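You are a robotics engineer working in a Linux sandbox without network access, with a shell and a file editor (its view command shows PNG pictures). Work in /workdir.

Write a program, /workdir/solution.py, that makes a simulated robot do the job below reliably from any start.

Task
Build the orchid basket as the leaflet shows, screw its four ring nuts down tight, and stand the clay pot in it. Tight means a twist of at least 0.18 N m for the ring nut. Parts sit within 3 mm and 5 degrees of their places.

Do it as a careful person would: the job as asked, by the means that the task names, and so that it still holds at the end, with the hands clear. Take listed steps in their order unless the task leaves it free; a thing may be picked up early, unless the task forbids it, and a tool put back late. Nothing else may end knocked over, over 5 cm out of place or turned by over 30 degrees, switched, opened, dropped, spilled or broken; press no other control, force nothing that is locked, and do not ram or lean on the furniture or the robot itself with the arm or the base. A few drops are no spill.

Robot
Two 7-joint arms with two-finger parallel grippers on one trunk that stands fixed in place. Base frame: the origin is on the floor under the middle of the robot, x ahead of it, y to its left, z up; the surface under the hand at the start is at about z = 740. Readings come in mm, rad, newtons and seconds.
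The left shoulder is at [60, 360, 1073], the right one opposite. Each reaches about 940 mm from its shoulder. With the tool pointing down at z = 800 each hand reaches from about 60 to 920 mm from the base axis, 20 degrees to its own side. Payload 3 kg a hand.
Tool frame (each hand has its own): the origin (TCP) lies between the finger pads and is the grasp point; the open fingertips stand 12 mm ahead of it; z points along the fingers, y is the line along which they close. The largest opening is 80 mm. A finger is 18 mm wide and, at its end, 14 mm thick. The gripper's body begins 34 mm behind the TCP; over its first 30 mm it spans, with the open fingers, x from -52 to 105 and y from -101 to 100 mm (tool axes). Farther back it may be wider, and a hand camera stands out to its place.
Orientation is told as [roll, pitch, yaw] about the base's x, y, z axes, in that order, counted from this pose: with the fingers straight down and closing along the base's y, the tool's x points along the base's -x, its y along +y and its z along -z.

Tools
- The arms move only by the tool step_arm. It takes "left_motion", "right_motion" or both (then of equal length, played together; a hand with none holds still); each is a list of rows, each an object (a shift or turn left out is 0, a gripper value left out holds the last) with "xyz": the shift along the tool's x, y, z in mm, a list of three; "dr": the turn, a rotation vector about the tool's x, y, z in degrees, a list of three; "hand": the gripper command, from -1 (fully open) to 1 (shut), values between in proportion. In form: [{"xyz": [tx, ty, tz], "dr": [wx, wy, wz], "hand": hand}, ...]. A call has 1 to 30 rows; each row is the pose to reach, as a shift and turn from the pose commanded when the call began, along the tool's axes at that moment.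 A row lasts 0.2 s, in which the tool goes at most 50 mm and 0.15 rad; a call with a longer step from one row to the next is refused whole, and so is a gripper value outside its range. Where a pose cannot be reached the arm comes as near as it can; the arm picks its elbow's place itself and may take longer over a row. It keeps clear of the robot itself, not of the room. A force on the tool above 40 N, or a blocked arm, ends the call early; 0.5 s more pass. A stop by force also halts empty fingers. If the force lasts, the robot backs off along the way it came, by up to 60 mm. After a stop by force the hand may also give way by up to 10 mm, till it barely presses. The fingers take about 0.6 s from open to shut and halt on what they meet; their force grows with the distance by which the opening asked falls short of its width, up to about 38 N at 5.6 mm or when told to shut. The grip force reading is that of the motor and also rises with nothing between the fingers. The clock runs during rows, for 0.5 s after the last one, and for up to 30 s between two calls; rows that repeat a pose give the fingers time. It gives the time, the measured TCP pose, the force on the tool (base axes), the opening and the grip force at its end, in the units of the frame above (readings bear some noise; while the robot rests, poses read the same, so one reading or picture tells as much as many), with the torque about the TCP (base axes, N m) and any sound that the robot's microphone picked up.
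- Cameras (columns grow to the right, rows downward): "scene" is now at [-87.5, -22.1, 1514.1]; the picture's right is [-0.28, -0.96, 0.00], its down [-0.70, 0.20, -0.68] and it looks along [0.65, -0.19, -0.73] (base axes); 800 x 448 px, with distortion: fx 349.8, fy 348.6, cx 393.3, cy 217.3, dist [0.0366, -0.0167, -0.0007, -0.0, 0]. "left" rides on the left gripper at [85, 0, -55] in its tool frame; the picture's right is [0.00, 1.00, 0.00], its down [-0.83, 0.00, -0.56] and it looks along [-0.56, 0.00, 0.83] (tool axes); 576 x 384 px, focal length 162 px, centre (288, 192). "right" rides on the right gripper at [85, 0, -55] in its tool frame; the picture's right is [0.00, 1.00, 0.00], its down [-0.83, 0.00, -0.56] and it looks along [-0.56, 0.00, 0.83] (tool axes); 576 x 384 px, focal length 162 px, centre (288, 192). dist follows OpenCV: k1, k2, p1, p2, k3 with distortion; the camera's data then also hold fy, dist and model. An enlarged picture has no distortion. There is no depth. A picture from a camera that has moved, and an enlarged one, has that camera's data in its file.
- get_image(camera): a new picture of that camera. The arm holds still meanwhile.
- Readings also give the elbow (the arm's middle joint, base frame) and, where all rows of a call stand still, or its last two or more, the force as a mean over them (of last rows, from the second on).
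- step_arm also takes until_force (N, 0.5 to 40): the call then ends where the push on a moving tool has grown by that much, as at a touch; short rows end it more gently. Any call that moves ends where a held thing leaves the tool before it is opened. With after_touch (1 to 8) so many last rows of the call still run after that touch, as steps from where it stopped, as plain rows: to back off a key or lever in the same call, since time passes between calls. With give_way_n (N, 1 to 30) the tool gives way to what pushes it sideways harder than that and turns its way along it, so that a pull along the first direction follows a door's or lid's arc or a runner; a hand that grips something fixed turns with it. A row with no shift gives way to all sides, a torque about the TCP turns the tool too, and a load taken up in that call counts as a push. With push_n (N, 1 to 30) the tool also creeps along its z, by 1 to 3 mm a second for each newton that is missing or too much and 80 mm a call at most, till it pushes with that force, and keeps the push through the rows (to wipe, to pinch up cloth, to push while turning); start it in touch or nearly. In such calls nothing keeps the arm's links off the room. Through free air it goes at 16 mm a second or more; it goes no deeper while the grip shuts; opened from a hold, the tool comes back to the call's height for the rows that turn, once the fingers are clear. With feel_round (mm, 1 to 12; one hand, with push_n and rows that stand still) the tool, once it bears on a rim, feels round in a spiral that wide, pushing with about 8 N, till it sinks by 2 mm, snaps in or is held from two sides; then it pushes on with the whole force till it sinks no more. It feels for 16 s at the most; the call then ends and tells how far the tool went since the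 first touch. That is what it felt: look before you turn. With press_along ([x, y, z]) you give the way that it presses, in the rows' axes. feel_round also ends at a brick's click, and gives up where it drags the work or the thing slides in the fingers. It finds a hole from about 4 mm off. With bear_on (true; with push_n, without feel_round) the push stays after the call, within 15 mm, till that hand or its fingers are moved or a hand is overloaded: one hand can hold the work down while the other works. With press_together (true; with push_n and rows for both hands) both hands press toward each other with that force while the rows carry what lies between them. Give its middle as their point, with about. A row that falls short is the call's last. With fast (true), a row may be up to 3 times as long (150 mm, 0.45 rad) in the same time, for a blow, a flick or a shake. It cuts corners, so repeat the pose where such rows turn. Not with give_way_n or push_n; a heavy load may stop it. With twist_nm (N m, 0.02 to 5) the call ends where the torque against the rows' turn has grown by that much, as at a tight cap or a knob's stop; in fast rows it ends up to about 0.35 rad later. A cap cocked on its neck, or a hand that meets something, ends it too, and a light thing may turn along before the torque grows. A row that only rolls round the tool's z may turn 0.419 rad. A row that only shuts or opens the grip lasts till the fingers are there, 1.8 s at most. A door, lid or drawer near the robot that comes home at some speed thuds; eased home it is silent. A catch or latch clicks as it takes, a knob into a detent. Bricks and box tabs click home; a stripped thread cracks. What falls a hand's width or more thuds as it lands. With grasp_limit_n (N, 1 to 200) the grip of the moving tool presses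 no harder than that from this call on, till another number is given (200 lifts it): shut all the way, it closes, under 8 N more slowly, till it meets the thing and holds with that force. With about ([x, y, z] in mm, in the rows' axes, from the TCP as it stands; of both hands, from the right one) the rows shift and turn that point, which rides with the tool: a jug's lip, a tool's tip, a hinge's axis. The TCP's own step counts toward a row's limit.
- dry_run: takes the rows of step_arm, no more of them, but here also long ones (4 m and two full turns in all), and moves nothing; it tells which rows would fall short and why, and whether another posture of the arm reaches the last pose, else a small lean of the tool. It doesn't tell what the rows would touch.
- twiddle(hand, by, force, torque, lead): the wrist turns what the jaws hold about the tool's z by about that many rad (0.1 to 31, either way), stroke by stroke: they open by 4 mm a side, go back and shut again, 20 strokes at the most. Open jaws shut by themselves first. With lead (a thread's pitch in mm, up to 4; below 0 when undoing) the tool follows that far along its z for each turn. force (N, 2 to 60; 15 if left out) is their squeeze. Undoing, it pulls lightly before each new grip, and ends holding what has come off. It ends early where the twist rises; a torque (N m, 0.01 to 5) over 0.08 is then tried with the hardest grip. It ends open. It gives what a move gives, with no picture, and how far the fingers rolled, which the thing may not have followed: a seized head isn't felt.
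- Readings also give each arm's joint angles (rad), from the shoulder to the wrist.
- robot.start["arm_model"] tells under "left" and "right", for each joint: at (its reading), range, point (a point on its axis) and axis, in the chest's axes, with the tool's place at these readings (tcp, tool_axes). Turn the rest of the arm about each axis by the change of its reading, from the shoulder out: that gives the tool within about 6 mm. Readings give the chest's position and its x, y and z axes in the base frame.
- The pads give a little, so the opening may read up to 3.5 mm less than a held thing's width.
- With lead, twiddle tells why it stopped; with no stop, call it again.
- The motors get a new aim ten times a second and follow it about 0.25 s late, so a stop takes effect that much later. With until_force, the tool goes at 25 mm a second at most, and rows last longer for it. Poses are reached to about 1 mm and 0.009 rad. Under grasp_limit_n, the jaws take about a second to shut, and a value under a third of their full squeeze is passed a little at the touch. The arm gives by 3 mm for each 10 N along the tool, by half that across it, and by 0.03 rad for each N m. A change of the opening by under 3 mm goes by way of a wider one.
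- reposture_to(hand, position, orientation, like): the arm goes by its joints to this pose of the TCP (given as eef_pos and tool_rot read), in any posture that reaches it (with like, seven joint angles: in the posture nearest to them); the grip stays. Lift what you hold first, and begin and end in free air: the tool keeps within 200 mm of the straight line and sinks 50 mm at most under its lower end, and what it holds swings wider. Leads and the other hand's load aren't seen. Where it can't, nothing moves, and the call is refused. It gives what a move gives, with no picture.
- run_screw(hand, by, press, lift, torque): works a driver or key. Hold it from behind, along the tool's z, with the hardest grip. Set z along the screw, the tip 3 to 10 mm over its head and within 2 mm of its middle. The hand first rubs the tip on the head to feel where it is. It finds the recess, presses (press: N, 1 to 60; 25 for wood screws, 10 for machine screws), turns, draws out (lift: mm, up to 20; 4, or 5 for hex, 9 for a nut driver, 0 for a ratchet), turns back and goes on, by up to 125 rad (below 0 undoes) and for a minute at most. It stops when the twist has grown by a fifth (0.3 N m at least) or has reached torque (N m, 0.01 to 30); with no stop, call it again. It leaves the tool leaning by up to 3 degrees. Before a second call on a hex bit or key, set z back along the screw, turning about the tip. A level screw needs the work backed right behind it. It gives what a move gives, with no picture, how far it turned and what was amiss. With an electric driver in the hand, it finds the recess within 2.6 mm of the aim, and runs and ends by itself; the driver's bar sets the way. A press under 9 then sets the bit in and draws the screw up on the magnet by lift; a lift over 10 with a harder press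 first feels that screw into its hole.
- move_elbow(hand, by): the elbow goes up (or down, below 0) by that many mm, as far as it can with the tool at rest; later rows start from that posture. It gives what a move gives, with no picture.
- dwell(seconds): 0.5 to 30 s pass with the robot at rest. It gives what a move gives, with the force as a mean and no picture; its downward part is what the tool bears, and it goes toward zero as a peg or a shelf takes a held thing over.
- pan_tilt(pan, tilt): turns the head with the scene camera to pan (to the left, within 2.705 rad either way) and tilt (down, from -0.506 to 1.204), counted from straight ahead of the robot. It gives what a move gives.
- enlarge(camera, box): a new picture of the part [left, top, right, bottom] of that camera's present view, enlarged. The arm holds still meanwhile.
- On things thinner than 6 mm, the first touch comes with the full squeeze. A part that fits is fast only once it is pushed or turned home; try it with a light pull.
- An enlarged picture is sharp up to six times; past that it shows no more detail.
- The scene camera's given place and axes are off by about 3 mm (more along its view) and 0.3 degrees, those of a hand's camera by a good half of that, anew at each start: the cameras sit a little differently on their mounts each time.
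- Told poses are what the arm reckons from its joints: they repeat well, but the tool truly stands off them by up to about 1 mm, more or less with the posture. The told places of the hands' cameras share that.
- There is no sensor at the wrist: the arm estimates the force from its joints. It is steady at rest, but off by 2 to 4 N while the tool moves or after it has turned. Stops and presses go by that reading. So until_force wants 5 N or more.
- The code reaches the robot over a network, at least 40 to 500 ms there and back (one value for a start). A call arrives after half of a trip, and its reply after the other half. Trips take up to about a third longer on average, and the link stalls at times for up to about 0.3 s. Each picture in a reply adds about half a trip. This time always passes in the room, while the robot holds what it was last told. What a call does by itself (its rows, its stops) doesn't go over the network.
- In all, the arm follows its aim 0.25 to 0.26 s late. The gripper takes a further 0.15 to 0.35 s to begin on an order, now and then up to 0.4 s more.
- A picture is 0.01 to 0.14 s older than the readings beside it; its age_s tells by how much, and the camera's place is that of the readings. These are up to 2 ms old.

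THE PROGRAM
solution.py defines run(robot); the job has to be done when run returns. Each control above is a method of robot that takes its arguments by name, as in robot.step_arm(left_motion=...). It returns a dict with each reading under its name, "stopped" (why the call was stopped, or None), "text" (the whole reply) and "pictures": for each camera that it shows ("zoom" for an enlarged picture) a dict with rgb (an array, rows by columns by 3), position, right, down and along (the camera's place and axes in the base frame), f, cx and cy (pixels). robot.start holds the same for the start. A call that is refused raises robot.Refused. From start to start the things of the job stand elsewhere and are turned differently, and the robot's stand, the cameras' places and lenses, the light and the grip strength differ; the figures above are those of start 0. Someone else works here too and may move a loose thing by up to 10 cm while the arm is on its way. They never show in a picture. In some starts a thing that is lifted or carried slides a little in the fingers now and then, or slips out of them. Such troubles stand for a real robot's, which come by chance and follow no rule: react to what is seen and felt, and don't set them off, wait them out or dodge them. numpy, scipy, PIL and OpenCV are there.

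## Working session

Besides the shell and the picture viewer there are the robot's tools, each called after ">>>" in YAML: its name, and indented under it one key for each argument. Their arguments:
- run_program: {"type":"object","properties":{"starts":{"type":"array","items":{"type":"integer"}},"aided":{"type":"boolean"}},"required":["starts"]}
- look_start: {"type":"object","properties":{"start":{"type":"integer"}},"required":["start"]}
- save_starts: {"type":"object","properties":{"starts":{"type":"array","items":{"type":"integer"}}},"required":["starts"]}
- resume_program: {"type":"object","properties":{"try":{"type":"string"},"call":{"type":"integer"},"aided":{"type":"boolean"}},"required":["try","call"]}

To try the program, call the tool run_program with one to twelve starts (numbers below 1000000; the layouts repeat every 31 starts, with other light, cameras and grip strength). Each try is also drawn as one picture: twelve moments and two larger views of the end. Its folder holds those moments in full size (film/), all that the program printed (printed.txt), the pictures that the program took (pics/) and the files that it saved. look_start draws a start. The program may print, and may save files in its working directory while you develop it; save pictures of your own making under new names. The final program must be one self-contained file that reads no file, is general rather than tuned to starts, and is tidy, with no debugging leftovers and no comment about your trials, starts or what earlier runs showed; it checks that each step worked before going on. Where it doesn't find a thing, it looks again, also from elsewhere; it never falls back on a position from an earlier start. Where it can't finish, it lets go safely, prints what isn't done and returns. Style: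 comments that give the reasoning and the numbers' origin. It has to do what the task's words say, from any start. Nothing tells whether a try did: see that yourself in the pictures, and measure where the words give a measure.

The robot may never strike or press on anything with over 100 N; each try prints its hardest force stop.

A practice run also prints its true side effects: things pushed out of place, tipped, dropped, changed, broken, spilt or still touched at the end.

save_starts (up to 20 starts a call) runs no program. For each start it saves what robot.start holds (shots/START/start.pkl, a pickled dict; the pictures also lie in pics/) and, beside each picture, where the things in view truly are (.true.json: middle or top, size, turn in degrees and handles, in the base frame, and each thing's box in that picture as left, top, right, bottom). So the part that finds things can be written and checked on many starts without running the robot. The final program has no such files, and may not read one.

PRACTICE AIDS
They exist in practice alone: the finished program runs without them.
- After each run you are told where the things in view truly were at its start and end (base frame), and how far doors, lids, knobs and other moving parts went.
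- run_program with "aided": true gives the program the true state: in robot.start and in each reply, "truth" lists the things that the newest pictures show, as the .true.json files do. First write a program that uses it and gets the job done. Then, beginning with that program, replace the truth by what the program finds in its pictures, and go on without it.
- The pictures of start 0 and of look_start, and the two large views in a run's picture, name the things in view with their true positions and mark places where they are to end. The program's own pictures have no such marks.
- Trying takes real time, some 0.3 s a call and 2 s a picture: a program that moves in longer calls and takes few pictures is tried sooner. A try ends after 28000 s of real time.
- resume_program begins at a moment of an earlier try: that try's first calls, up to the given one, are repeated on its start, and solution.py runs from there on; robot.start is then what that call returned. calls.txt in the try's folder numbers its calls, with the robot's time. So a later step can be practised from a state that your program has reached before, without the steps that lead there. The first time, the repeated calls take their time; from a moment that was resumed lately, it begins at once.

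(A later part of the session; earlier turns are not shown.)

```bash
cd /workdir/dev; cat src/40_plan.py
```

```text
# ---------------------------------------------------------------- planning
SWINGS = (0, 0.3, -0.3, 0.6, -0.6)      # of the elbow, about the line to the wrist
# Where an arm waits while the other works: by its own shoulder, high over the table.
PARKED = {'left': tool_at(380, 450, 1050, 0), 'right': tool_at(380, -370, 1100, 0)}
HEAD = (pose((-60, 0, 1450)), (130, 110, 170))      # the robot's own, round its camera
TABLE_TOP = (pose((700, 0, TABLE - 20)), (700, 1000, 20))


class Move:
    """A part, the arm and grasp to take it with, and where to set it down, if at all."""

    def __init__(self, arm, part, grasp, spot=None):
        self.arm, self.part, self.grasp, self.spot = arm, part, grasp, spot
        self.cost, self.joints = grasp.cost, None

    def tool(self):
        return self.part.frame @ self.grasp.tool

    def is_drag(self):
        return not self.grasp.opening and self.spot is not None

    def hand(self):
        """Boxes round the hand and its arm, at the part."""
        return placed(self.part.frame, self.grasp.solids) + self.arm.linkage.solids(self.joints)

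    def solids(self):
        """The room that it takes to get the part off its place."""
        if not self.is_drag():
            return self.hand()
        pull = (self.spot - self.part.frame)[:3, 3]
        return swept(self.hand(), pull) + swept(grown(self.part.solids(), 3), pull)[1:]


def swept(solids, shift):
    count = math.ceil(np.linalg.norm(shift) / 20)
    return [solid for step in np.linspace(0 * shift, shift, count + 1)
            for solid in placed(pose(step), solids)]


def work_room(basket):
    """The room that the hands need at the basket: the fingers reach 22 mm beyond its
    sides, and the grippers' bodies, from 68 mm over the table on, 100 mm."""
    return [(basket @ pose(48 * UP), (102, 102, 48)), (basket @ pose(168 * UP), (180, 180, 100))]


def ways(linkage, start, goal):
    """Paths from start to goal: the straight one, then ones that run ever higher up,
    or that draw back to open space and turn the hand there."""
    def line(a, b):     # the way round that keeps the last joint within its range
        return between(a, b, linkage.roll(a) - linkage.roll(b)
                       + linkage.bearing(b[:3, 3]) - linkage.bearing(a[:3, 3]))
    yield line(start, goal)
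    via = (500, math.copysign(180, linkage.shoulder[1]))
    for rise in (0, 50, 110):
        z = max(start[2, 3], goal[2, 3]) + rise
        turns = [tool_at(*via, z, linkage.easy_yaw(via) - linkage.roll(end)) for end in (start, goal)]
        for stops in ([at_height(start, z), at_height(goal, z)], turns,
                      [at_height(start, z), *turns, at_height(goal, z)]):
            stops = [start, *stops, goal]
            yield [at for a, b in zip(stops, stops[1:]) for at in line(a, b)]


class Planner:
    """Works out grasps, free places and paths from what is known of the scene."""

    def __init__(self, scene, arms):
        self.scene, self.arms = scene, arms
        self.target = None  # where the basket is to go, while that is being cleared
        self.dead_ends = []     # poses of the tool that could not be got to
        # Till the wall has been seen, it is taken to be just clear of the right shoulder.
        self.assumed_wall = min(arm.linkage.shoulder[1] for arm in arms) - 145
        self.waiting = {arm: placed(PARKED[other.side], hand_solids(80))
                        + other.linkage.solids(other.linkage.upright(PARKED[other.side]))
                        for arm, other in (arms, arms[::-1])}

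    def site(self):
        return self.scene.basket if self.target is None else self.target

    def room(self):
        """What must not be touched, grown by the error of its survey."""
        wall = self.assumed_wall if self.scene.wall is None else self.scene.wall
        return grown(self.scene.leaflets + self.scene.strangers, 3) \
            + [(pose((500, wall - 200, 1200)), (1500, 200, 1000))]

    def fixtures(self, part=None):
        """The room and the basket, unless that is the part to be moved."""
        moving = part is not None and part.kind == 'floor'
        return self.room() + ([] if moving else self.scene.basket_solids())

    def obstacles(self, part=None):
        return self.fixtures(part) + [solid for other in self.scene.parts if other is not part
                                      for solid in other.solids()]

    def reaches(self, arm, tool, others):
        return self.posture(arm, tool, others) is not None

    def posture(self, arm, tool, others):
        """One in which the arm can come down to a pose, clear of others and the other arm."""
        if not (arm.linkage.spans(tool) and arm.linkage.spans(at_height(tool, HOVER))):
            return None
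        others = others + grown(self.waiting[arm], 30) + [HEAD, TABLE_TOP]
        for swing in SWINGS:
            low = arm.linkage.upright(tool, swing)
            rise = low is not None and arm.linkage.follow(low, between(tool, at_height(tool, HOVER)))
            if rise and clearance(arm.linkage.solids(low) + arm.linkage.solids(rise[-1]), others) > 5:
                return low
        return None

    def moves(self, part, use, arms, others):
        """The grasps of one use that are clear of others and in reach, the best first."""
        grasps = [grasp for grasp in grasps_for(part.kind)[use]
                  if any(arm.linkage.spans(part.frame @ grasp.tool) for arm in arms)]
        gaps = clearances([grasp.solids for grasp in grasps], placed(inverse(part.frame), others))
        moves = []
        for (grasp, room), arm in itertools.product(zip(grasps, gaps), arms):
            if room > 0.5:
                move = Move(arm, part, grasp)
                stretch = gap(move.tool(), pose(arm.linkage.shoulder))
                move.cost += abs(stretch - 550) / 60 - 0.7 * min(room, 10)
                moves.append(move)
        for move in sorted(moves, key=lambda move: move.cost):
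            if any(is_near(move.tool(), end, 8, 0.1) for end in self.dead_ends):
                continue
            move.joints = self.posture(move.arm, move.tool(), others)
            if move.joints is not None:
                yield move

    def first_move(self, part, uses, arms, others):
        return next((move for use in uses for move in self.moves(part, use, arms, others)), None)

    def can_take(self, part, spot, use, arms):
        """Whether a part could be taken from a spot, with the basket built beside it."""
        others = grown(self.obstacles(part) + [basket_solid(self.site())], (5, 5, 0))
        return self.first_move(Part(part.kind, spot), [use], arms, others) is not None

    def free_spots(self, move, arms, keep_clear=()):
        """Poses near by where the move's part can be set down, with room for the
        fingers all round, and from where one of arms can take it directly."""
        part, others = move.part, self.obstacles(move.part)
        spots = [flat(x, y, TABLE + RESTING[part.kind], yaw_of(part.frame) + turn)
                 for x in np.arange(self.scene.front + 50, 800, 25) for y in range(-450, 300, 25)
                 for turn in np.arange(-3, 5) * math.pi / 4]
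        spots = [spot for spot in spots if move.arm.linkage.spans(spot @ move.grasp.hold)]
        # The pot is tall enough to hinder the hand at parts well away from it.
        extra = 50 if part.kind == 'pot' else 0
        bounds = others + work_room(self.site()) + list(keep_clear) \
            + [(pose((self.scene.front - 500, 0, TABLE)), (500, 1000, 100))]
        gaps = clearances([grown(Part(part.kind, spot).solids(), (extra, extra, 0)) for spot in spots],
                          bounds) + extra
        ranked = [(gap(spot, part.frame) + 25 * abs(wrap(yaw_of(spot) - yaw_of(part.frame)))
                   - 8 * min(room, 40 + extra), spot) for spot, room in zip(spots, gaps) if room > 22]
        hand = hand_solids(move.grasp.opening)
        for _, spot in sorted(ranked, key=lambda entry: entry[0])[:400]:
            tool = spot @ move.grasp.hold
            if clearance(placed(tool, hand), others) > 1 and self.reaches(move.arm, tool, others) \
                    and self.can_take(part, spot, 'direct', arms):
                yield spot

    def shift(self, part, arms, keep_clear=(), depth=2):
        """The next move toward having a part where one of arms can take it directly:
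        to carry it to a free spot, to draw it out, or to shift what is in its way."""
        others = self.obstacles(part)
        carries = [move for arm in self.arms
                   for move in itertools.islice(self.moves(part, 'other', [arm], others), 2)]
        for move in sorted(carries, key=lambda move: move.cost):
            move.spot = next(self.free_spots(move, arms, keep_clear), None)
            if move.spot is not None:
                return move
        move = None if carries else next(self.drags(part, arms, others), None)
        if move or not depth:
            return move
        wishes = list(itertools.islice(self.moves(part, 'other', self.arms, self.fixtures()), 8)) \
            or list(itertools.islice(self.drags(part, arms, self.fixtures()), 4))
        for wish in sorted(wishes, key=lambda wish: len(self.in_way(wish.solids(), part))):
            for other in self.in_way(wish.solids(), part):
                move = self.shift(other, self.arms, [*keep_clear, *wish.solids()], depth - 1)
                if move:
                    return move
        return None

    def drags(self, part, arms, others):
        """Ways to draw a part to where it can be taken, if possible directly."""
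        holds = list(itertools.islice(self.moves(part, 'press', self.arms, others), 40))
        pulls = [length * np.array([-math.cos(angle), math.sin(angle), 0])
                 for length in (40, 70, 100, 130, 170) for angle in (0, 0.4, -0.4, 0.8, -0.8, 1.3, -1.3)]
        pulls = [pull for pull in pulls
                 if holds and clearance(swept(grown(part.solids(), 3), pull)[1:], others) > 0]
        for (use, takers), pull in itertools.product((('direct', arms), ('other', self.arms)), pulls):
            spot = pose(pull) @ part.frame
            if not self.first_move(Part(part.kind, spot), [use], takers, grown(others, (5, 5, 0))):
                continue
            for press in holds:
                move = copy.copy(press)
                move.spot = spot
                if move.grasp.across * (pull @ part.frame[:3, 1]) <= 0 \
                        and clearance(move.solids(), others) > 0 \
                        and self.reaches(move.arm, spot @ move.grasp.tool, others):
                    yield move
                    break

    def in_way(self, solids, part=None):
        return [other for other in self.scene.parts
                if other is not part and clearance(other.solids(), solids) <= 0.5]

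    def next_move(self, kind, arms):
        """How to go on with getting a part of this kind into the hand of one of arms.
        Parts near the basket go first, which makes room there."""
        parts = sorted(self.scene.loose(kind), key=lambda part: gap(part.frame, self.scene.basket))
        moves = itertools.chain(
            (self.first_move(part, ['direct'], arms, self.obstacles(part)) for part in parts),
            (self.shift(part, arms, depth=depth) for depth in (0, 2) for part in parts))
        return next(filter(None, moves), None)

    def workplace(self, basket):
        """Whether the basket stands well on the table there, with room for the hands,
        and with its rods, 93 mm out, in easy reach of both arms."""
        return all(460 < gap(basket, pose(arm.linkage.shoulder)) < 690 for arm in self.arms) \
            and basket[0, 3] > self.scene.front + 130 and abs(basket[1, 3]) < 150 \
            and clearance(work_room(basket), self.room()) > 5

    def basket_spot(self):
        """The workplace for the basket at which the fewest parts are in its way or could
        no longer be taken, and those parts."""
        spots = [flat(x, y, TABLE, yaw_of(self.scene.basket))
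                 for x in range(400, 660, 15) for y in range(-135, 150, 15)]
        spots = [spot for spot in spots if self.workplace(spot)]
        if not spots:
            raise Trouble('there is no place for the basket that both arms reach')
        towers = grown([basket_solid(spot, STACK_TOP + NUT_HEIGHT) for spot in spots], 8)
        blocked, costs = [], np.array([gap(spot, pose((520, 0, 0))) / 300 for spot in spots])
        # When a nut comes tight it turns the basket a little, and swings its corners out.
        swings = [[(spot @ flat(0, 0, 20, k * math.pi / 8), (150, 30, 20)) for k in range(8)] for spot in spots]
        costs += np.maximum(-clearances(swings, self.room()), 0) / 8
        for part in self.scene.parts:
            for use, cost in (('direct', 1), ('other', 3), ('press', 3)):
                moves = list(itertools.islice(self.moves(part, use, self.arms, self.room()), 6))
                if moves:
                    break
            shut_in = [separations(move.hand(), towers).min(0) < 0 for move in moves]
            under = clearances([work_room(spot) for spot in spots], part.solids()) < 0
            blocked.append(under | (np.all(shut_in, 0) & bool(moves)))
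            costs += cost * blocked[-1]
        best = costs.argmin()
        return spots[best], [part for part, flags in zip(self.scene.parts, blocked) if flags[best]]

    def route(self, arm, goal, then=()):
        """A clear path to goal, from which the arm can go on through the poses then.
        It comes in legs, each with the posture to take first, or None to keep the one."""
        others = self.obstacles(arm.part) + [solid for other in self.arms if other is not arm
                                             for solid in other.solids()]
        hand = hand_solids(arm.opening if arm.part else 80) + arm.load()
        linkage = arm.linkage
        if not linkage.spans(goal):
            return None

        def hand_room(poses):
            return clearances([placed(at, hand) for at in poses], others).min()

        def arm_room(postures):
            return clearance([solid for joints in postures for solid in linkage.solids(joints)],
                             others + [HEAD])
        # Where an end of the path is itself tight, the rest may be as tight.
        hand_least = min(12, hand_room([arm.aim, goal])) - 1.5
        arm_least = min(0, arm_room([arm.joints]) - 3)

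        def postures_along(joints, poses):
            """Clear postures along poses: going on from joints, or else such that the
            elbow stands well at the end or at the beginning."""
            starts = ((linkage.upright(poses[end], swing), 1 + 2 * end)
                      for swing in SWINGS for end in (-1, 0))
            for first, way in itertools.chain([(joints, 1)], starts):
                postures = first is not None and linkage.follow(first, poses[::way])
                if postures and abs(postures[::way][0][6] - joints[6]) < 1.5 \
                        and np.abs(np.array(postures)[:, 2]).max() < 1.3 and arm_room(postures) > arm_least:
                    return postures[::way]
            return None
        for path in ways(linkage, arm.aim, goal):
            if hand_room(path) < hand_least:
                continue
            # A long turn of the hand swings the elbow, which is then set right under way.
            route, joints, at = [], arm.joints, arm.aim
            for first in range(0, len(path), 8):
                leg = path[first:first + 8]
                rest = list(then) if first + 8 >= len(path) else []
                postures = postures_along(joints, [at] + leg + rest)
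                if postures is None:
                    break
                if np.abs(postures[0] - joints).max() > 0.05:
                    route.append((postures[0], leg))
                else:
                    posture, before = route.pop() if route else (None, [])
                    route.append((posture, before + leg))
                joints, at = postures[len(leg)], leg[-1]
            else:
                return route
        return None
```

```bash
cd /workdir; ls runs | tail -15; d=$(ls -d runs/035_*165*); ls $d | head -30; grep -n "REPOSTURE" $d/log.txt | head -40
```

```text
032_start126
033_start126
034_start126
035_start148
035_start149
035_start150
035_start151
035_start152
035_start153
035_start154
035_start162
035_start163
035_start164
035_start165
035_start166
calls.log
calls.txt
film
film.png
log.txt
p10.pkl
p107.pkl
p115.pkl
p118.pkl
p12.pkl
p125.pkl
p133.pkl
p135.pkl
p142.pkl
p151.pkl
p154.pkl
p164.pkl
p173.pkl
p175.pkl
p182.pkl
p194.pkl
p197.pkl
p242.pkl
p25.pkl
p259.pkl
p266.pkl
p274.pkl
p276.pkl
p287.pkl
p289.pkl
31:105 REPOSTURE True left 0.11 [1.03, -0.03, -0.66, 2.65, -0.04, 0.51, -0.32] [0.55, -0.02, -0.17, 2.65, -0.01, 0.51, -0.34] [0.66, -0.02, -0.28, 2.65, -0.01, 0.51, -0.34]
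73:209 REPOSTURE False right 0.51 [-0.11, 0.02, 0.08, 2.58, -0.44, 0.68, -0.91] [0.4, 0.01, -0.43, 2.58, -0.43, 0.68, -0.92] [-0.11, 0.01, 0.08, 2.58, -0.44, 0.68, -0.91]
74:212 REPOSTURE False right 0.45 [-0.13, -0.01, 0.06, 2.62, -0.24, 0.58, -1.11] [0.31, -0.02, -0.39, 2.62, -0.26, 0.58, -1.1] [-0.13, -0.01, 0.06, 2.62, -0.24, 0.58, -1.11]
75:215 REPOSTURE False right 0.37 [-0.14, -0.02, 0.04, 2.66, 0.0, 0.51, -1.34] [0.23, -0.03, -0.34, 2.66, -0.02, 0.51, -1.33] [-0.14, -0.02, 0.04, 2.66, -0.0, 0.51, -1.34]
76:218 REPOSTURE False right 0.37 [-0.14, -0.02, 0.04, 2.66, -0.0, 0.51, -1.34] [0.23, -0.03, -0.34, 2.66, -0.02, 0.51, -1.33] [-0.14, -0.02, 0.04, 2.66, -0.0, 0.51, -1.34]
78:221 REPOSTURE False right 0.37 [-0.14, -0.02, 0.04, 2.66, -0.0, 0.51, -1.34] [0.23, -0.03, -0.34, 2.66, -0.02, 0.51, -1.33] [-0.14, -0.02, 0.04, 2.66, -0.0, 0.51, -1.34]
79:224 REPOSTURE False right 0.36 [-0.15, -0.03, 0.02, 2.66, -0.0, 0.51, -1.36] [0.21, -0.04, -0.34, 2.66, -0.02, 0.51, -1.35] [-0.15, -0.03, 0.02, 2.66, -0.0, 0.51, -1.36]
80:227 REPOSTURE False right 0.36 [-0.15, -0.03, 0.02, 2.66, -0.0, 0.51, -1.36] [0.21, -0.04, -0.34, 2.66, -0.02, 0.51, -1.35] [-0.15, -0.03, 0.02, 2.66, -0.0, 0.51, -1.36]
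81:230 REPOSTURE False right 0.36 [-0.15, -0.03, 0.02, 2.66, -0.0, 0.51, -1.36] [0.21, -0.04, -0.34, 2.66, -0.02, 0.51, -1.35] [-0.15, -0.03, 0.02, 2.66, -0.0, 0.51, -1.36]
83:233 REPOSTURE False right 0.36 [-0.15, -0.03, 0.02, 2.66, -0.0, 0.51, -1.36] [0.21, -0.04, -0.34, 2.66, -0.02, 0.51, -1.35] [-0.15, -0.03, 0.02, 2.66, -0.0, 0.51, -1.36]
84:235 REPOSTURE False right 0.30 [-0.13, -0.03, 0.02, 2.66, 0.3, 0.49, -1.61] [0.17, -0.03, -0.28, 2.67, 0.27, 0.49, -1.59] [-0.13, -0.03, 0.02, 2.66, 0.29, 0.49, -1.6]
85:237 REPOSTURE False right 0.30 [-0.13, -0.03, 0.02, 2.66, 0.29, 0.49, -1.6] [0.17, -0.03, -0.28, 2.67, 0.27, 0.49, -1.59] [-0.13, -0.03, 0.02, 2.66, 0.29, 0.49, -1.6]
86:239 REPOSTURE False right 0.30 [-0.13, -0.03, 0.02, 2.66, 0.29, 0.49, -1.6] [0.17, -0.03, -0.28, 2.67, 0.27, 0.49, -1.59] [-0.13, -0.03, 0.02, 2.66, 0.29, 0.49, -1.6]
90:254 REPOSTURE False right 0.43 [-0.15, 0.01, 0.07, 2.57, -0.12, 0.67, -0.44] [0.28, 0.01, -0.35, 2.57, -0.1, 0.68, -0.45] [-0.15, 0.02, 0.07, 2.57, -0.12, 0.68, -0.44]
91:257 REPOSTURE True right 0.06 [-0.16, -0.04, 0.06, 2.67, 0.0, 0.5, -0.56] [0.23, -0.04, -0.34, 2.67, -0.02, 0.51, -0.53] [0.17, -0.04, -0.27, 2.67, -0.02, 0.5, -0.54]
```

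```bash
cd /workdir/dev; cat build.sh; cat trace.py; cat hooks.py; cat fake.py
```

```text
# usage: build.sh [stop expression] [state pickle]
cd /workdir/dev; (cat src/*.py hooks.py; echo "STOP = '''$1'''"; echo "RESUME = '$( [ -n "$2" ] && python -c "import sys;print(open('$2','rb').read().hex())")'"; cat trace.py) > ../solution.py; python -m py_compile ../solution.py
_run, _fit = run, fit
STATE = {}
def fit(view, shape, frame, span):
    out = _fit(view, shape, frame, span)
    if not STATE.get('quiet'): STATE.setdefault('fits', []).append(out)
    return out
def near_truth(frame, word):
    T = [t for t in STATE['spy'].truth if word in t['name']]
    if not T: return ''
    t = min(T, key=lambda t: math.hypot(*(np.array(t['centre'][:2]) - frame[:2, 3])))
    return f"d{(frame[:3, 3] - t['centre']).round(1)} dyaw {wrap(math.degrees(yaw_of(frame)) - t['yaw'], 180):.1f} tilt {t.get('tilt')}"
WORD = dict(dark='dark', pale='pale', nut='nut', pot='pot', floor='basket')
def best(): 
    f = STATE.get('fits') or [(np.eye(4), 0)]; return max(f, key=lambda r: r[1])
def wrapm(cls, name, before=None, after=None):
    f = getattr(cls, name)
    def g(self, *a, **k):
        STATE['fits'] = []; t = time.time()
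        if before: log(STATE['spy'].n, name, before(self, *a, **k))
        try: r = f(self, *a, **k)
        except Exception as e:
            if not getattr(e, 'seen', 0):
                e.seen = 1; log(STATE['spy'].n, '!!', name, repr(e)[:300], 'q', round(best()[1], 2), short(best()[0]))
                if not isinstance(e, Trouble): log(traceback.format_exc())
            raise
        if after: log(STATE['spy'].n, '  ', name, after(self, r, *a, **k))
        return r
    setattr(cls, name, g)
for n in ('site_basket', 'calibrate', 'add_slat', 'check_slat', 'add_nut', 'run_down', 'tighten', 'add_pot', 'centre_pot', 'recover', 'finish'):
    def bef(s):
        pickle.dump(dict(scene=s.scene.__dict__ | {'parts': [(p.kind, p.frame) for p in s.scene.parts]}, errs=[a.camera_error for a in s.arms], job={k: v for k, v in s.__dict__.items() if k not in ('arms', 'scene', 'planner', 'refused', 'next_step')}), open(f"st{STATE['spy'].n}.pkl", 'wb'))
        return f"t={STATE['spy'].last.get('clock')} real {time.time() - STATE['t0']:.0f}"
    wrapm(Job, n, bef, (lambda s, r: [a.camera_error for a in s.arms]) if n == 'calibrate' else None)
wrapm(Hands, 'survey', lambda s: STATE['spy'].seen.clear() or '', lambda s, r: f'{s.scene.complete()} ' + str({k: len(s.scene.loose(k)) for k in SHAPES if s.scene.loose(k)}) + str([(p.kind, short(p.frame)[[0, 1, 5]].round().tolist()) for p in s.scene.parts if FALLEN in p.kind]) + f' TRUE {odd()}')
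wrapm(Hands, 'carry_out', lambda s, m: f"{m.arm.side[0]} {m.part.kind} {short(m.part.frame)[[0, 1, 5]]} o{m.grasp.opening:.0f} tilt {math.degrees(math.acos(min(1, -m.tool()[2, 2]))):.0f} {'' if m.spot is None else short(m.spot)[[0, 1, 5]]}")
wrapm(Hands, 'look_round', None, lambda s, r, a, p: near_truth(p.frame, WORD[p.sort()]) + f" q {max([q for f, q in STATE['fits'] if gap(f, p.frame) < 3] + [0]):.2f}")
wrapm(Hands, 'find_held', None, lambda s, r, a, v: f"{short(a.held @ DOWN)} q {best()[1]:.2f} " + near_truth(a.tool @ a.held, WORD[a.part.sort()]))
wrapm(Job, 'look_at_basket', None, lambda s, r, *a: f"q {best()[1]:.2f} " + near_truth(s.scene.basket, 'basket'))
wrapm(Job, 'check_slat', None, lambda s, r: f"q {STATE['fits'][-1][1]:.2f} {short(inverse(s.scene.basket @ slat_place(*s.scene.slats[-1])) @ STATE['fits'][-1][0])}")
wrapm(Job, 'find_nut', None, lambda s, r, *a: f"q {best()[1]:.2f} z {r[1][2, 3]:.1f} " + near_truth(r[1], 'nut'))
wrapm(Job, 'turn_home', None, lambda s, r, a, *k: f"{r} open {a.opening} turned {s.turned[k[0]] / math.pi:.2f} F {a.force} z {a.tool[2, 3]}")
wrapm(Job, 'press_slat', None, lambda s, r: f"{r:.1f}")
wrapm(Job, 'centre_pot', None, lambda s, r: f"{s.centred} " + ' '.join(f"{(inverse(s.scene.basket) @ f)[:3, 3]} q{q:.2f}" for f, q in STATE['fits']))
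wrapm(Job, 'basket_turn', None, lambda s, r, a, *k: f"{r:.3f} q {best()[1]:.2f} n {len(STATE['fits'])} " + near_truth(s.scene.basket, 'basket'))
wrapm(Hands, 'roll_over', lambda s, m: '')
wrapm(Hands, 'stand_up', lambda s, a: f'open {a.opening}', lambda s, r, a: f'{short(a.tool @ DOWN)}')
_rep = Arm.reposture
def rep(s, j):
    q = s.joints; r = _rep(s, j); e = np.abs(j - s.joints).max()
    if e > 0.06: log(STATE['spy'].n, 'REPOSTURE', r, s.side, f'{e:.2f}', q.round(2).tolist(), j.round(2).tolist(), s.joints.round(2).tolist())
    return r
Arm.reposture = rep
_armrun = Arm.run
def armrun(s, poses, opening=None):
    p = s.linkage.follow(s.joints, poses); _armrun(s, poses, opening)
    J = STATE['job']; c = clearance(s.linkage.solids(s.joints), J.planner.room())
    if p and np.abs(p[-1] - s.joints).max() > 0.15 or c < -3: log(STATE['spy'].n, 'DRIFT', s.side, len(poses), p and p[-1].round(2).tolist(), s.joints.round(2).tolist(), f'room {c:.0f}')
Arm.run = armrun
def odd(): return [(t['name'][:4], t['centre'], t['yaw'], t.get('tilt')) for t in STATE['spy'].seen.values() if t.get('tilt')]
def run(robot):
    STATE['spy'], STATE['t0'] = Spy(robot), time.time()
    job = Job(STATE['spy'])
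    if RESUME:
        d = pickle.loads(bytes.fromhex(RESUME)); job.scene.__dict__.update(d['scene']); job.scene.parts = [Part(k, f) for k, f in job.scene.parts]; job.__dict__.update(d['job'])
        for a, e in zip(job.arms, d['errs']): a.camera_error = e
    STATE['job'] = job
    if STOP:
        nxt = job.next_step
        job.next_step = lambda: None if eval(STOP, {'job': job, 'n': STATE['spy'].n, 'S': job.scene}) else nxt()
    job.work()
    log('end real', round(time.time() - STATE['t0']))


# ======== development hooks
import pickle, time, traceback
np.set_printoptions(precision=1, suppress=True, linewidth=200)
def log(*a):
    with open('log.txt', 'a') as f: print(*a, file=f)
def short(T): return np.r_[T[:3, 3], np.degrees(Rotation.from_matrix(T[:3, :3]).as_euler('xyz'))].round(1)
class Spy:
    def __init__(s, robot):
        s.r, s.start, s.Refused, s.n, s.truth, s.last = robot, robot.start, robot.Refused, 0, robot.start.get('truth') or [], robot.start
        s.seen = {}; s._h = None
    def __getattr__(s, name):
        def call(**kw):
            s.n += 1
            r = getattr(s.r, name)(**kw)
            if r.get('truth'):
                s.truth = r['truth']
                if name == 'enlarge': s.seen.update({tuple(t['centre']): t for t in s.truth})
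            side = 'left' if 'left_motion' in kw or kw.get('hand') == 'left' or kw.get('camera') == 'left' else 'right'
            if name == 'enlarge':
                l = s.last
                pic = dict(r['pictures']['zoom']); pic['rgb'] = None
                pickle.dump(dict(pic=pic, png=cv2.imencode('.png', r['pictures']['zoom']['rgb'])[1], truth=r.get('truth'), pos=l[side + '_eef_pos'], rot=l[side + '_tool_rot'], opening=l[side + '_opening']), open(f'p{s.n}.pkl', 'wb'))
                with open('calls.log', 'a') as f: print(s.n, 'enlarge', side[0], kw['box'], file=f)
                return r
            s.last = r
            h = r.get('hardest press of base, trunk or arm so far')
            if h != getattr(s, '_h', None): s._h = h; log(s.n, 'HARDEST', h)
            extra = [l[:120] for l in r['text'].split('\n') if any(w in l for w in ('sound', 'hear', 'thud', 'crack', 'short', 'leant', 'touch '))] + ([r['text'][:500]] if 'feel_round' in kw else [])
            with open('calls.log', 'a') as f:
                print(s.n, r.get('clock'), name[:4], side[0], len(kw.get(side + '_motion', ())), {k[:2]: v for k, v in kw.items() if k in ('until_force', 'push_n', 'twist_nm')} or '', np.array(r[side + '_eef_pos']), np.degrees(r[side + '_tool_rot']).round(1), 'o', r[side + '_opening'], 'F', np.array(r[side + '_ft_force']), 'Tz', r[side + '_ft_torque'][2], (r['stopped'] or '')[:150], extra or '', file=f)
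            return r
        return call
"""The job's own code on an ideal robot with ideal eyes: finds slips of the pen and planning failures."""
import sys, pickle, time, traceback, glob
src = ''.join(open(f).read() for f in sorted(glob.glob('/workdir/dev/src/*.py')))
exec(compile(src, 'src', 'exec'))
def load(p): return pickle.load(open(p, 'rb'))
class Refused(Exception): pass
import inspect, textwrap
exec(textwrap.dedent(src[src.index('    def step(self, joints, goal)'):src.index('    def follow(self')]).replace('> 0.75', '> 0.6').replace('> 0.15 else', '> 0.05 else').replace('def step', 'def loose_step'))
def loose_follow(L, q, poses):
    out = []
    for g in poses:
        q = loose_step(L, q, g)
        if q is None: return None
        out.append(q)
    return out
class Fake:
    Refused = Refused
    def __init__(s, l):
        s.start = load(f'/workdir/shots/{l}/start.pkl'); s.state = dict(s.start); s.n = 0; s.t = 0; s.cmd = {}; s.log = []
    def put(s, side, T, q):
        s.state[side + '_eef_pos'] = T[:3, 3].tolist(); s.state[side + '_tool_rot'] = Rotation.from_matrix((T @ DOWN)[:3, :3]).as_euler('xyz').tolist(); s.state[side + '_joint angles'] = list(q); s.cmd[side] = T
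    def step_arm(s, left_motion=None, right_motion=None, **k):
        side = 'left' if left_motion else 'right'; rows = left_motion or right_motion; arm = next(a for a in s.job.arms if a.side == side)
        assert 1 <= len(rows) <= 30
        T0 = s.cmd.get(side, arm.tool); poses = [T0 @ pose(r.get('xyz', (0, 0, 0)), np.radians(r.get('dr', (0, 0, 0)))) for r in rows]
        for a, b in zip([T0] + poses, poses):
            d = inverse(a) @ b; t = turn_of(d); assert np.linalg.norm(d[:3, 3]) <= 50
            assert np.linalg.norm(t) <= .15 or (np.linalg.norm(t) <= .419 and np.linalg.norm(d[:3, 3]) < .01 and np.linalg.norm(t[:2]) < 1e-3), t
        if traceback.extract_stack()[-5].name == 'set_down' and 'until_force' in k: poses = poses[:-1] + [raised(poses[-1], 13)]
        if k.get('until_force') == 6: poses = [raised(poses[-1], 7 if poses[-1][2, 3] > 864.7 else 4.5)]
        arm.linkage.limits += (-.13, .13); q = loose_follow(arm.linkage, arm.joints, poses); arm.linkage.limits -= (-.13, .13)
        if q is None: raise Refused(f'cannot follow {side[0]} {arm.joints.round(2)} {T0[:3,3].round()} {poses[-1][:3,3].round()} {traceback.extract_stack()[-5].name} {traceback.extract_stack()[-4].name} {traceback.extract_stack()[-3].name}')
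        s.put(side, poses[-1], q[-1]); s.n += 1; s.t += .2 * len(rows) + .6
        for r in rows:
            if 'hand' in r:
                assert -1 <= r['hand'] <= 1
                s.state[side + '_opening'] = max(40 * (1 - r['hand']), s.width if r['hand'] == 1 else 0)
        s.state[side + '_ft_force'] = [0, 0, 22 if poses[-1][2, 3] < 860 else 0]
        if s.job.turned and s.state[side + '_opening'] == 5.8 and any(abs(poses[-1][:3, 3] - s.job.rod_tip(r))[:2].max() < 3 and t > 11 * math.pi for r, t in s.job.turned.items()): s.state[side + '_opening'] = 7.5
        return dict(s.state, stopped='touch' if k.get('until_force') and s.touch or k.get('until_force') == 6 else None)
    def reposture_to(s, hand, position, orientation, like):
        s.state[hand + '_joint angles'] = like; s.n += 1; s.t += 2; return dict(s.state, stopped=None)
class V:
    eye = np.array([0, 0, 2000.])
    def __init__(s): s.screens = [0, 0]
    def shows(s, p): return np.zeros(3)
import os; FALL = os.environ.get('FALL')
def one(l):
    R = Fake(l); R.width = 5.8; R.touch = False; J = Job(R); R.job = J; out = []
    d = load(f'/workdir/v/sc{l}.pkl')
    def survey(self):
        if self.scene.basket is None: self.scene.__dict__.update(d); self.scene.parts = [Part(k, f) for k, f in self.scene.parts]
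    Hands.survey = survey; Arm.look_at = lambda *a: V(); Hands.look_round = lambda *a: None; Hands.find_held = lambda *a: None
    G = globals(); n = [0]
    def ffit(view, shape, frame, span):
        if shape is SHAPES['pot'] and not n[0]: n[0] = 1; return pose((3, 0, 0)) @ frame, .8
        if shape is SLAT_OVER_WOOD and len(J.scene.slats) in (1, 6): return frame, .3
        return frame, .8
    G['fit'] = ffit; G['fit_nut'] = lambda v, f, *a: (f @ flat(0, 0, 0, np.random.rand() * 3), .8)
    take, draw, press = Hands.take, Hands.draw, Job.press_slat
    def take2(self, m):
        R.width = 17 if m.part.is_slat() else 30 if m.part.kind == 'fallen nut' else 5.8; out.append(m.part.kind.replace('fallen ', 'F')[:2] + m.arm.side[0] + ('' if m.spot is None else '*')); take(self, m); 
    def draw2(self, m):
        R.touch = True; out.append('DRAG')
        try: draw(self, m)
        finally: R.touch = False
    J.take = lambda m: take2(J, m); J.draw = lambda m: draw2(J, m); J.press_slat = lambda: press(J) * 0
    def roll2(m):
        R.touch = True; out.append('ROLL')
        try: Hands.roll_over(J, m)
        finally: R.touch = False
        m.part.kind = m.part.sort(); m.part.frame = m.part.frame @ pose((0, 17 * m.grasp.across, -1))
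    def stand2(arm):
        p = arm.part; t = time.time(); Hands.stand_up(J, arm); out.append(f'STAND{arm.side[0]}{p.frame[:2, 3].round()}{time.time() - t:.0f}s')
    J.roll_over, J.stand_up = roll2, stand2
    fetch = J.fetch; rng = np.random.default_rng(l); done = set()
    def fetch2(kind):
        S = J.scene
        if FALL and kind != 'pot' and kind not in done and len(S.loose(kind)) == 1:
            done.add(kind); p = S.loose(kind)[0]; p.kind = FALLEN + kind
            while True:
                p.frame = flat(*(S.basket[:2, 3] + rng.uniform(-1, 1, 2) * (170 if kind == 'nut' else 230)), TABLE + RESTING[p.kind], rng.uniform(-3.14, 3.14))
                if clearance(p.solids(), J.planner.obstacles(p) + [basket_solid(S.basket)]) > 2 and p.frame[0, 3] > S.front + 30: break
            out.append(f'<{kind} {clearance(p.solids(), [basket_solid(S.basket)]):.0f}>')
        return fetch(kind)
    J.fetch = fetch2
    G['print'] = lambda *a: out.append('[' + ' '.join(map(str, a))[:150] + ']')
    t = time.time()
    try: J.work()
    except Exception: out.append(traceback.format_exc())
    del G['print']
    b = J.scene.basket; room = clearance([(b @ flat(0, 0, 20, a), (150, 30, 20)) for a in np.arange(8) * math.pi / 8], J.planner.room())
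    return f'{l} {b[:2, 3].round()} room {room:.0f} front {b[0, 3] - J.scene.front:.0f} calls {R.n} t {R.t:.0f} cpu {time.time() - t:.0f} ' + ' '.join(o for i, o in enumerate(out) if (len(o) != 3 or o[0] == 'F') and not (o[0] == '[' and o in out[:i]))
if __name__ == '__main__':
    import multiprocessing as mp
    with mp.Pool(2) as p:
        for r in p.imap(one, [int(a) for a in sys.argv[1:]] or range(31)): print(r, flush=True)
```

```bash
cd /workdir; d=runs/035_start163; n=$(grep -n "force" $d/calls.log | grep -v "un'" | head -3); echo "$n" | cut -c1-260; grep -n '!!' $d/log.txt | cut -c1-200; grep -i "hardest" runs/035_start1*/printed.txt | head
```

```text
710:710 1345.8 step r 1  [423.7 -57.9 860.1] [   0.     0.2 -174.7] o 5.4 F [ 1.1 -1.7 -2.2] Tz -0.22 stopped in row 1 (right hand): the force on the tool passed its limit at 40 N (the readings are from after the stop); the commanded pose is now the me 
6:21 !! carry_out Trouble('the nut part did not come down on the table') q 0.75 [ 631.2 -214.   740.     0.     0.   -84.3]
8:25 !! recover Trouble('the nut part did not come down on the table') q 0 [0. 0. 0. 0. 0. 0.]
236:710 !! turn_home Trouble('the right arm was stopped (stopped in row 1 (right hand): the force on the tool passed its limit at 40 N (the readings are from after the stop); the commanded pose is now
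```

```bash
cd /workdir; d=runs/035_start165; sed -n '274,290p' $d/calls.log | cut -c1-220; grep -n -A6 "^26[0-9] \|^27[0-9] " $d/log.txt | cut -c1-200 | head -30
```

```text
274 enlarge r [121, 63, 454, 285]
275 475.0 step r 20  [ 766.3 -326.9  889.5] [ -0.2  -0.2 -89.1] o 80.0 F [-5.3 -0.6  2.4] Tz 0.04  
276 enlarge r [133, 0, 445, 208]
277 476.6 step r 1  [ 767.4 -326.5  874.5] [ -0.2   0.  -89.3] o 26.9 F [-3.2 -2.   1.7] Tz -0.16  
278 477.5 step r 1  [ 767.4 -326.5  875.5] [  0.2  -0.1 -89. ] o 26.9 F [-4.4 -2.7  2.5] Tz -0.27  
279 480.7 step r 3 {'un': 8.0} [ 767.7 -326.4  820.6] [  0.2   0.  -89. ] o 26.9 F [-0.1  2.8  0.5] Tz 0.31 stopped in row 2 (right hand): the force on the tool changed by as much as was asked; the commanded pose now lie
280 481.8 step r 2 {'un': 8.0} [ 768.1 -326.4  817.7] [  0.2  -0.1 -89. ] o 26.9 F [ 0.7 -0.1  1.3] Tz -0.14 stopped in row 1 (right hand): the force on the tool changed by as much as was asked; the commanded pose now li
281 483.2 step r 2 {'un': 8.0} [ 767.8 -326.   806.7] [  0.5   0.  -89. ] o 26.9 F [-0.5 -0.3 -0.7] Tz 0.07 stopped in row 1 (right hand): the force on the tool changed by as much as was asked; the commanded pose now lie
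282 485.1 step r 2 {'un': 8.0} [ 767.1 -326.6  782.7] [  0.7   0.1 -89. ] o 26.9 F [ 0.1 -1.3 -1.6] Tz -0.01 stopped in row 2 (right hand): the force on the tool changed by as much as was asked; the commanded pose now li
283 486.3 step r 1 {'un': 8.0} [ 767.5 -326.7  778.5] [  0.3   0.2 -89. ] o 26.9 F [ 0.9 -0.3  0.6] Tz 0.12 stopped in row 1 (right hand): the force on the tool changed by as much as was asked; the commanded pose now lie
284 487.3 step r 1  [ 768.  -326.2  779.7] [  0.3   0.2 -89. ] o 35.9 F [1.5 0.6 0.8] Tz 0.13  
285 489.2 step r 3  [ 767.7 -326.   890.1] [  0.   -0.1 -88.9] o 35.9 F [0.6 0.1 0. ] Tz 0.13  
286 493.2 step r 13  [ 498.9 -190.6 1072.2] [ 0.2 17.   0. ] o 80.0 F [1.  1.9 0. ] Tz 0.12  
287 enlarge r [132, 27, 444, 235]
288 494.9 step r 5  [ 679.4 -190.  1096.3] [-0.4  0.   0.2] o 80.0 F [ 0.9  0.9 -0.9] Tz 0.06  
289 enlarge r [132, 27, 444, 235]
290 498.0 step r 8  [ 380.  -370.3 1100.6] [-0.1  0.   0.1] o 80.0 F [ 0.9  0.9 -1.1] Tz 0.13  
93:266    look_at_basket q 0.70 d[ -0.4  -1.5 -52. ] dyaw -0.2 tilt 0
94:266    find_held [-4.1  0.3  7.3  0.   0.  -0. ] q 0.76 d[-0.5 -0.9 -0.2] dyaw -0.0 tilt 0
95:272 check_slat t=468.8 real 610
96:274    look_at_basket q 0.74 d[ -0.1  -1.2 -52. ] dyaw -0.1 tilt 0
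97:274    check_slat q 0.77 [ 0.2  0.6  1.  -0.   0.2 -0. ]
98:274 add_slat t=469.8 real 612
99:274 carry_out r pale [ 766.  -278.4   91.1] o27 tilt 0 [ 706.2 -300.    91.1]
100:276    look_round d[ 0.1 -1.1  0. ] dyaw -0.0 tilt 0 q 0.85
101-283 !! carry_out Trouble('the hand met something on its way down to the pale part') q 0.85 [ 767.1 -278.1  748.    -0.     0.    91. ]
102-283 recover t=486.3 real 625
103-285 survey 
104-294    survey True {'dark': 2, 'pale': 1, 'nut': 4, 'pot': 1}[] TRUE []
105-294 add_slat t=501.7 real 649
106-294 carry_out r pale [ 766.  -279.1   91. ] o27 tilt 8 [ 731.2 -300.    91. ]
```

```bash
cd /workdir; d=runs/035_start163; sed -n '11,36p' $d/calls.log | cut -c1-150; head -14 $d/log.txt | cut -c1-220; sed -n '703,711p' $d/calls.log | cut -c1-130
```

```text
11 29.6 step l 11  [ 380.   450.4 1049.9] [ 0.  -0.2 -0.1] o 80.0 F [ 0.   0.  -0.6] Tz -0.18  
12 32.2 step r 9  [ 553.5 -132.9  889.6] [ -0.4   0.1 -52. ] o 80.0 F [-1.3  1.2  1.5] Tz 0.13  
13 enlarge r [163, 62, 415, 230]
14 34.5 step r 1  [ 555.8 -133.1  875.2] [ -0.2   0.1 -50.4] o 24.5 F [-0.4  1.5  0.2] Tz 0.1  
15 35.5 step r 1  [ 554.9 -133.3  875. ] [  0.1  -0.3 -50.4] o 24.5 F [-0.7  1.  -1.2] Tz 0.03  
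16 40.6 step r 3 {'un': 8.0} [ 555.1 -133.1  766.6] [  0.2  -0.2 -50.4] o 24.5 F [-0.2  0.3  0.9] Tz 0.09  
17 41.9 step r 1  [ 555.2 -133.3  766.7] [  0.2  -0.2 -50.4] o 5.1 F [ 0.1 -0.1  1.1] Tz 0.07  
18 43.3 step r 3  [ 554.4 -133.7  889.7] [  0.1  -0.2 -50.4] o 5.1 F [ 0.1 -0.5  0.4] Tz 0.1  
19 45.2 step r 5  [ 709.3 -275.5  890.4] [  0.2  -0.3 -51.6] o 4.8 F [-0.2  0.8  1.1] Tz 0.02  
20 50.4 step r 4 {'un': 8.0} [ 709.3 -275.1  789.1] [  0.2  -0.1 -51.6] o 4.8 F [ 1.2  0.2 -0.2] Tz 0.07 stopped in row 4 (right hand): the force on t
21 51.7 step r 1 {'un': 8.0} [ 710.  -274.7  789. ] [  0.2  -0.1 -51.6] o 4.8 F [-0.6 -0.4  0.1] Tz -0.02 stopped in row 1 (right hand): the force on 
22 53.0 step r 3  [ 708.9 -274.9  889.7] [  0.2   0.  -51.6] o 4.8 F [-0.8  1.5 -0.5] Tz -0.01  
23 56.4 step r 6  [ 460.1 -349.7  888.6] [  0.2   0.2 -95.5] o 4.8 F [-0.9  1.  -0.2] Tz 0.15  
24 61.5 step r 3 {'un': 8.0} [ 460.2 -350.   788.6] [  0.2   0.2 -95.5] o 4.8 F [-0.3 -0.6  1.1] Tz 0.02 stopped in row 3 (right hand): the force on t
25 62.7 step r 1 {'un': 8.0} [ 460.2 -349.8  788.4] [  0.2   0.2 -95.5] o 4.8 F [ 0.6  0.1 -0.2] Tz -0.05 stopped in row 1 (right hand): the force on 
26 64.1 step r 3  [ 459.5 -349.5  889.4] [  0.2   0.2 -95.5] o 4.8 F [ 1.9  0.4 -1. ] Tz -0.14  
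27 67.5 step r 11  [ 685.3 -224.8  891.3] [ 0.1 -0.3 -5.7] o 4.8 F [-0.2 -1.7 -2.4] Tz -0.32  
28 72.7 step r 3 {'un': 8.0} [ 685.2 -224.7  788.5] [ 0.  -0.2 -5.6] o 4.8 F [-0.1 -0.1  0.7] Tz -0.03 stopped in row 3 (right hand): the force on the
29 74.0 step r 1 {'un': 8.0} [ 685.6 -224.6  788.4] [ 0.  -0.2 -5.6] o 4.8 F [ 0.   1.3 -0.9] Tz -0.01 stopped in row 1 (right hand): the force on the
30 76.1 step r 1  [ 684.8 -224.8  788.2] [ 0.1 -0.2 -5.1] o 16.8 F [-0.3  1.1 -1.2] Tz 0.01  
31 77.5 step r 3  [ 683.9 -225.8  889.4] [ 0.  -0.2 -5.1] o 16.8 F [-0.3  0.4 -1. ] Tz -0.02  
32 79.4 step r 6  [ 498.8 -190.4 1071.1] [ 0.  16.7  0.3] o 80.0 F [-0.2  1.  -1.1] Tz -0.09  
33 enlarge r [132, 27, 444, 235]
34 81.6 step r 5  [ 679.1 -190.5 1095.1] [-0.1  0.1  0.2] o 80.0 F [ 0.6  1.3 -0.3] Tz -0.01  
35 enlarge r [132, 27, 444, 235]
36 84.5 step r 8  [ 378.4 -370.5 1098.1] [ 0.  -0.2  0.1] o 80.0 F [ 0.7  1.  -0.5] Tz -0.02  
0 survey 
10    survey True {'dark': 6, 'pale': 4, 'nut': 4, 'pot': 1}[] TRUE []
10 site_basket t=15.3 real 35
10 carry_out r nut [ 553.8 -133.3  -51.7] o24 tilt 0 [ 709.4 -275.   -51.7]
13    look_round d[  0.4   1.8 -21. ] dyaw -1.4 tilt 0 q 0.65
21 !! carry_out Trouble('the nut part did not come down on the table') q 0.75 [ 631.2 -214.   740.     0.     0.   -84.3]
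21 recover t=51.7 real 73
25 !! recover Trouble('the nut part did not come down on the table') q 0 [0. 0. 0. 0. 0. 0.]
25 recover t=62.7 real 89
31 survey 
40    survey True {'dark': 6, 'pale': 4, 'nut': 4, 'pot': 1}[] TRUE []
40 site_basket t=88.9 real 131
40 carry_out l nut [ 435.6 -101.5  -26.6] o24 tilt 0 [ 359.4 -100.   -26.6]
42    look_round d[ -0.7   0.1 -21. ] dyaw -2.2 tilt 0 q 0.67
703 1334.6 step r 1  [422.7 -57.9 866.8] [0.  0.1 5.5] o 43.5 F [0.8 0.1 0.6] Tz 0.19  
704 1337.0 step r 8  [423.  -58.3 867. ] [   0.    -0.1 -174.3] o 43.5 F [ 1.1 -2.1 -1. ] Tz -0.22  
705 1340.8 step r 1  [422.9 -58.2 867.2] [   0.    -0.1 -174.8] o 5.8 F [ 0.4 -1.7 -1.5] Tz -0.23  
706 1341.7 step r 1  [422.9 -58.2 867.2] [   0.    -0.1 -174.8] o 5.8 F [-2.1 -3.4  6.1] Tz -0.22  
707 1342.7 step r 1  [423.  -58.2 867.1] [  -0.1    0.1 -174.8] o 5.8 F [-3.7 -4.9 13.3] Tz -0.21  
708 1343.7 step r 1  [423.6 -58.  865.5] [   0.     0.2 -174.8] o 5.8 F [-2.6 -4.9 12. ] Tz -0.14  
709 1344.6 step r 1  [423.9 -58.  862.4] [   0.     0.3 -174.8] o 5.8 F [-0.8 -5.7 11.4] Tz -0.16  
710 1345.8 step r 1  [423.7 -57.9 860.1] [   0.     0.2 -174.7] o 5.4 F [ 1.1 -1.7 -2.2] Tz -0.22 stopped in row 1 (right hand): t
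711 1347.0 step r 1  [423.7 -57.9 860. ] [   0.     0.1 -174.7] o 20.5 F [ 1.4 -2.  -2.3] Tz -0.19  
```

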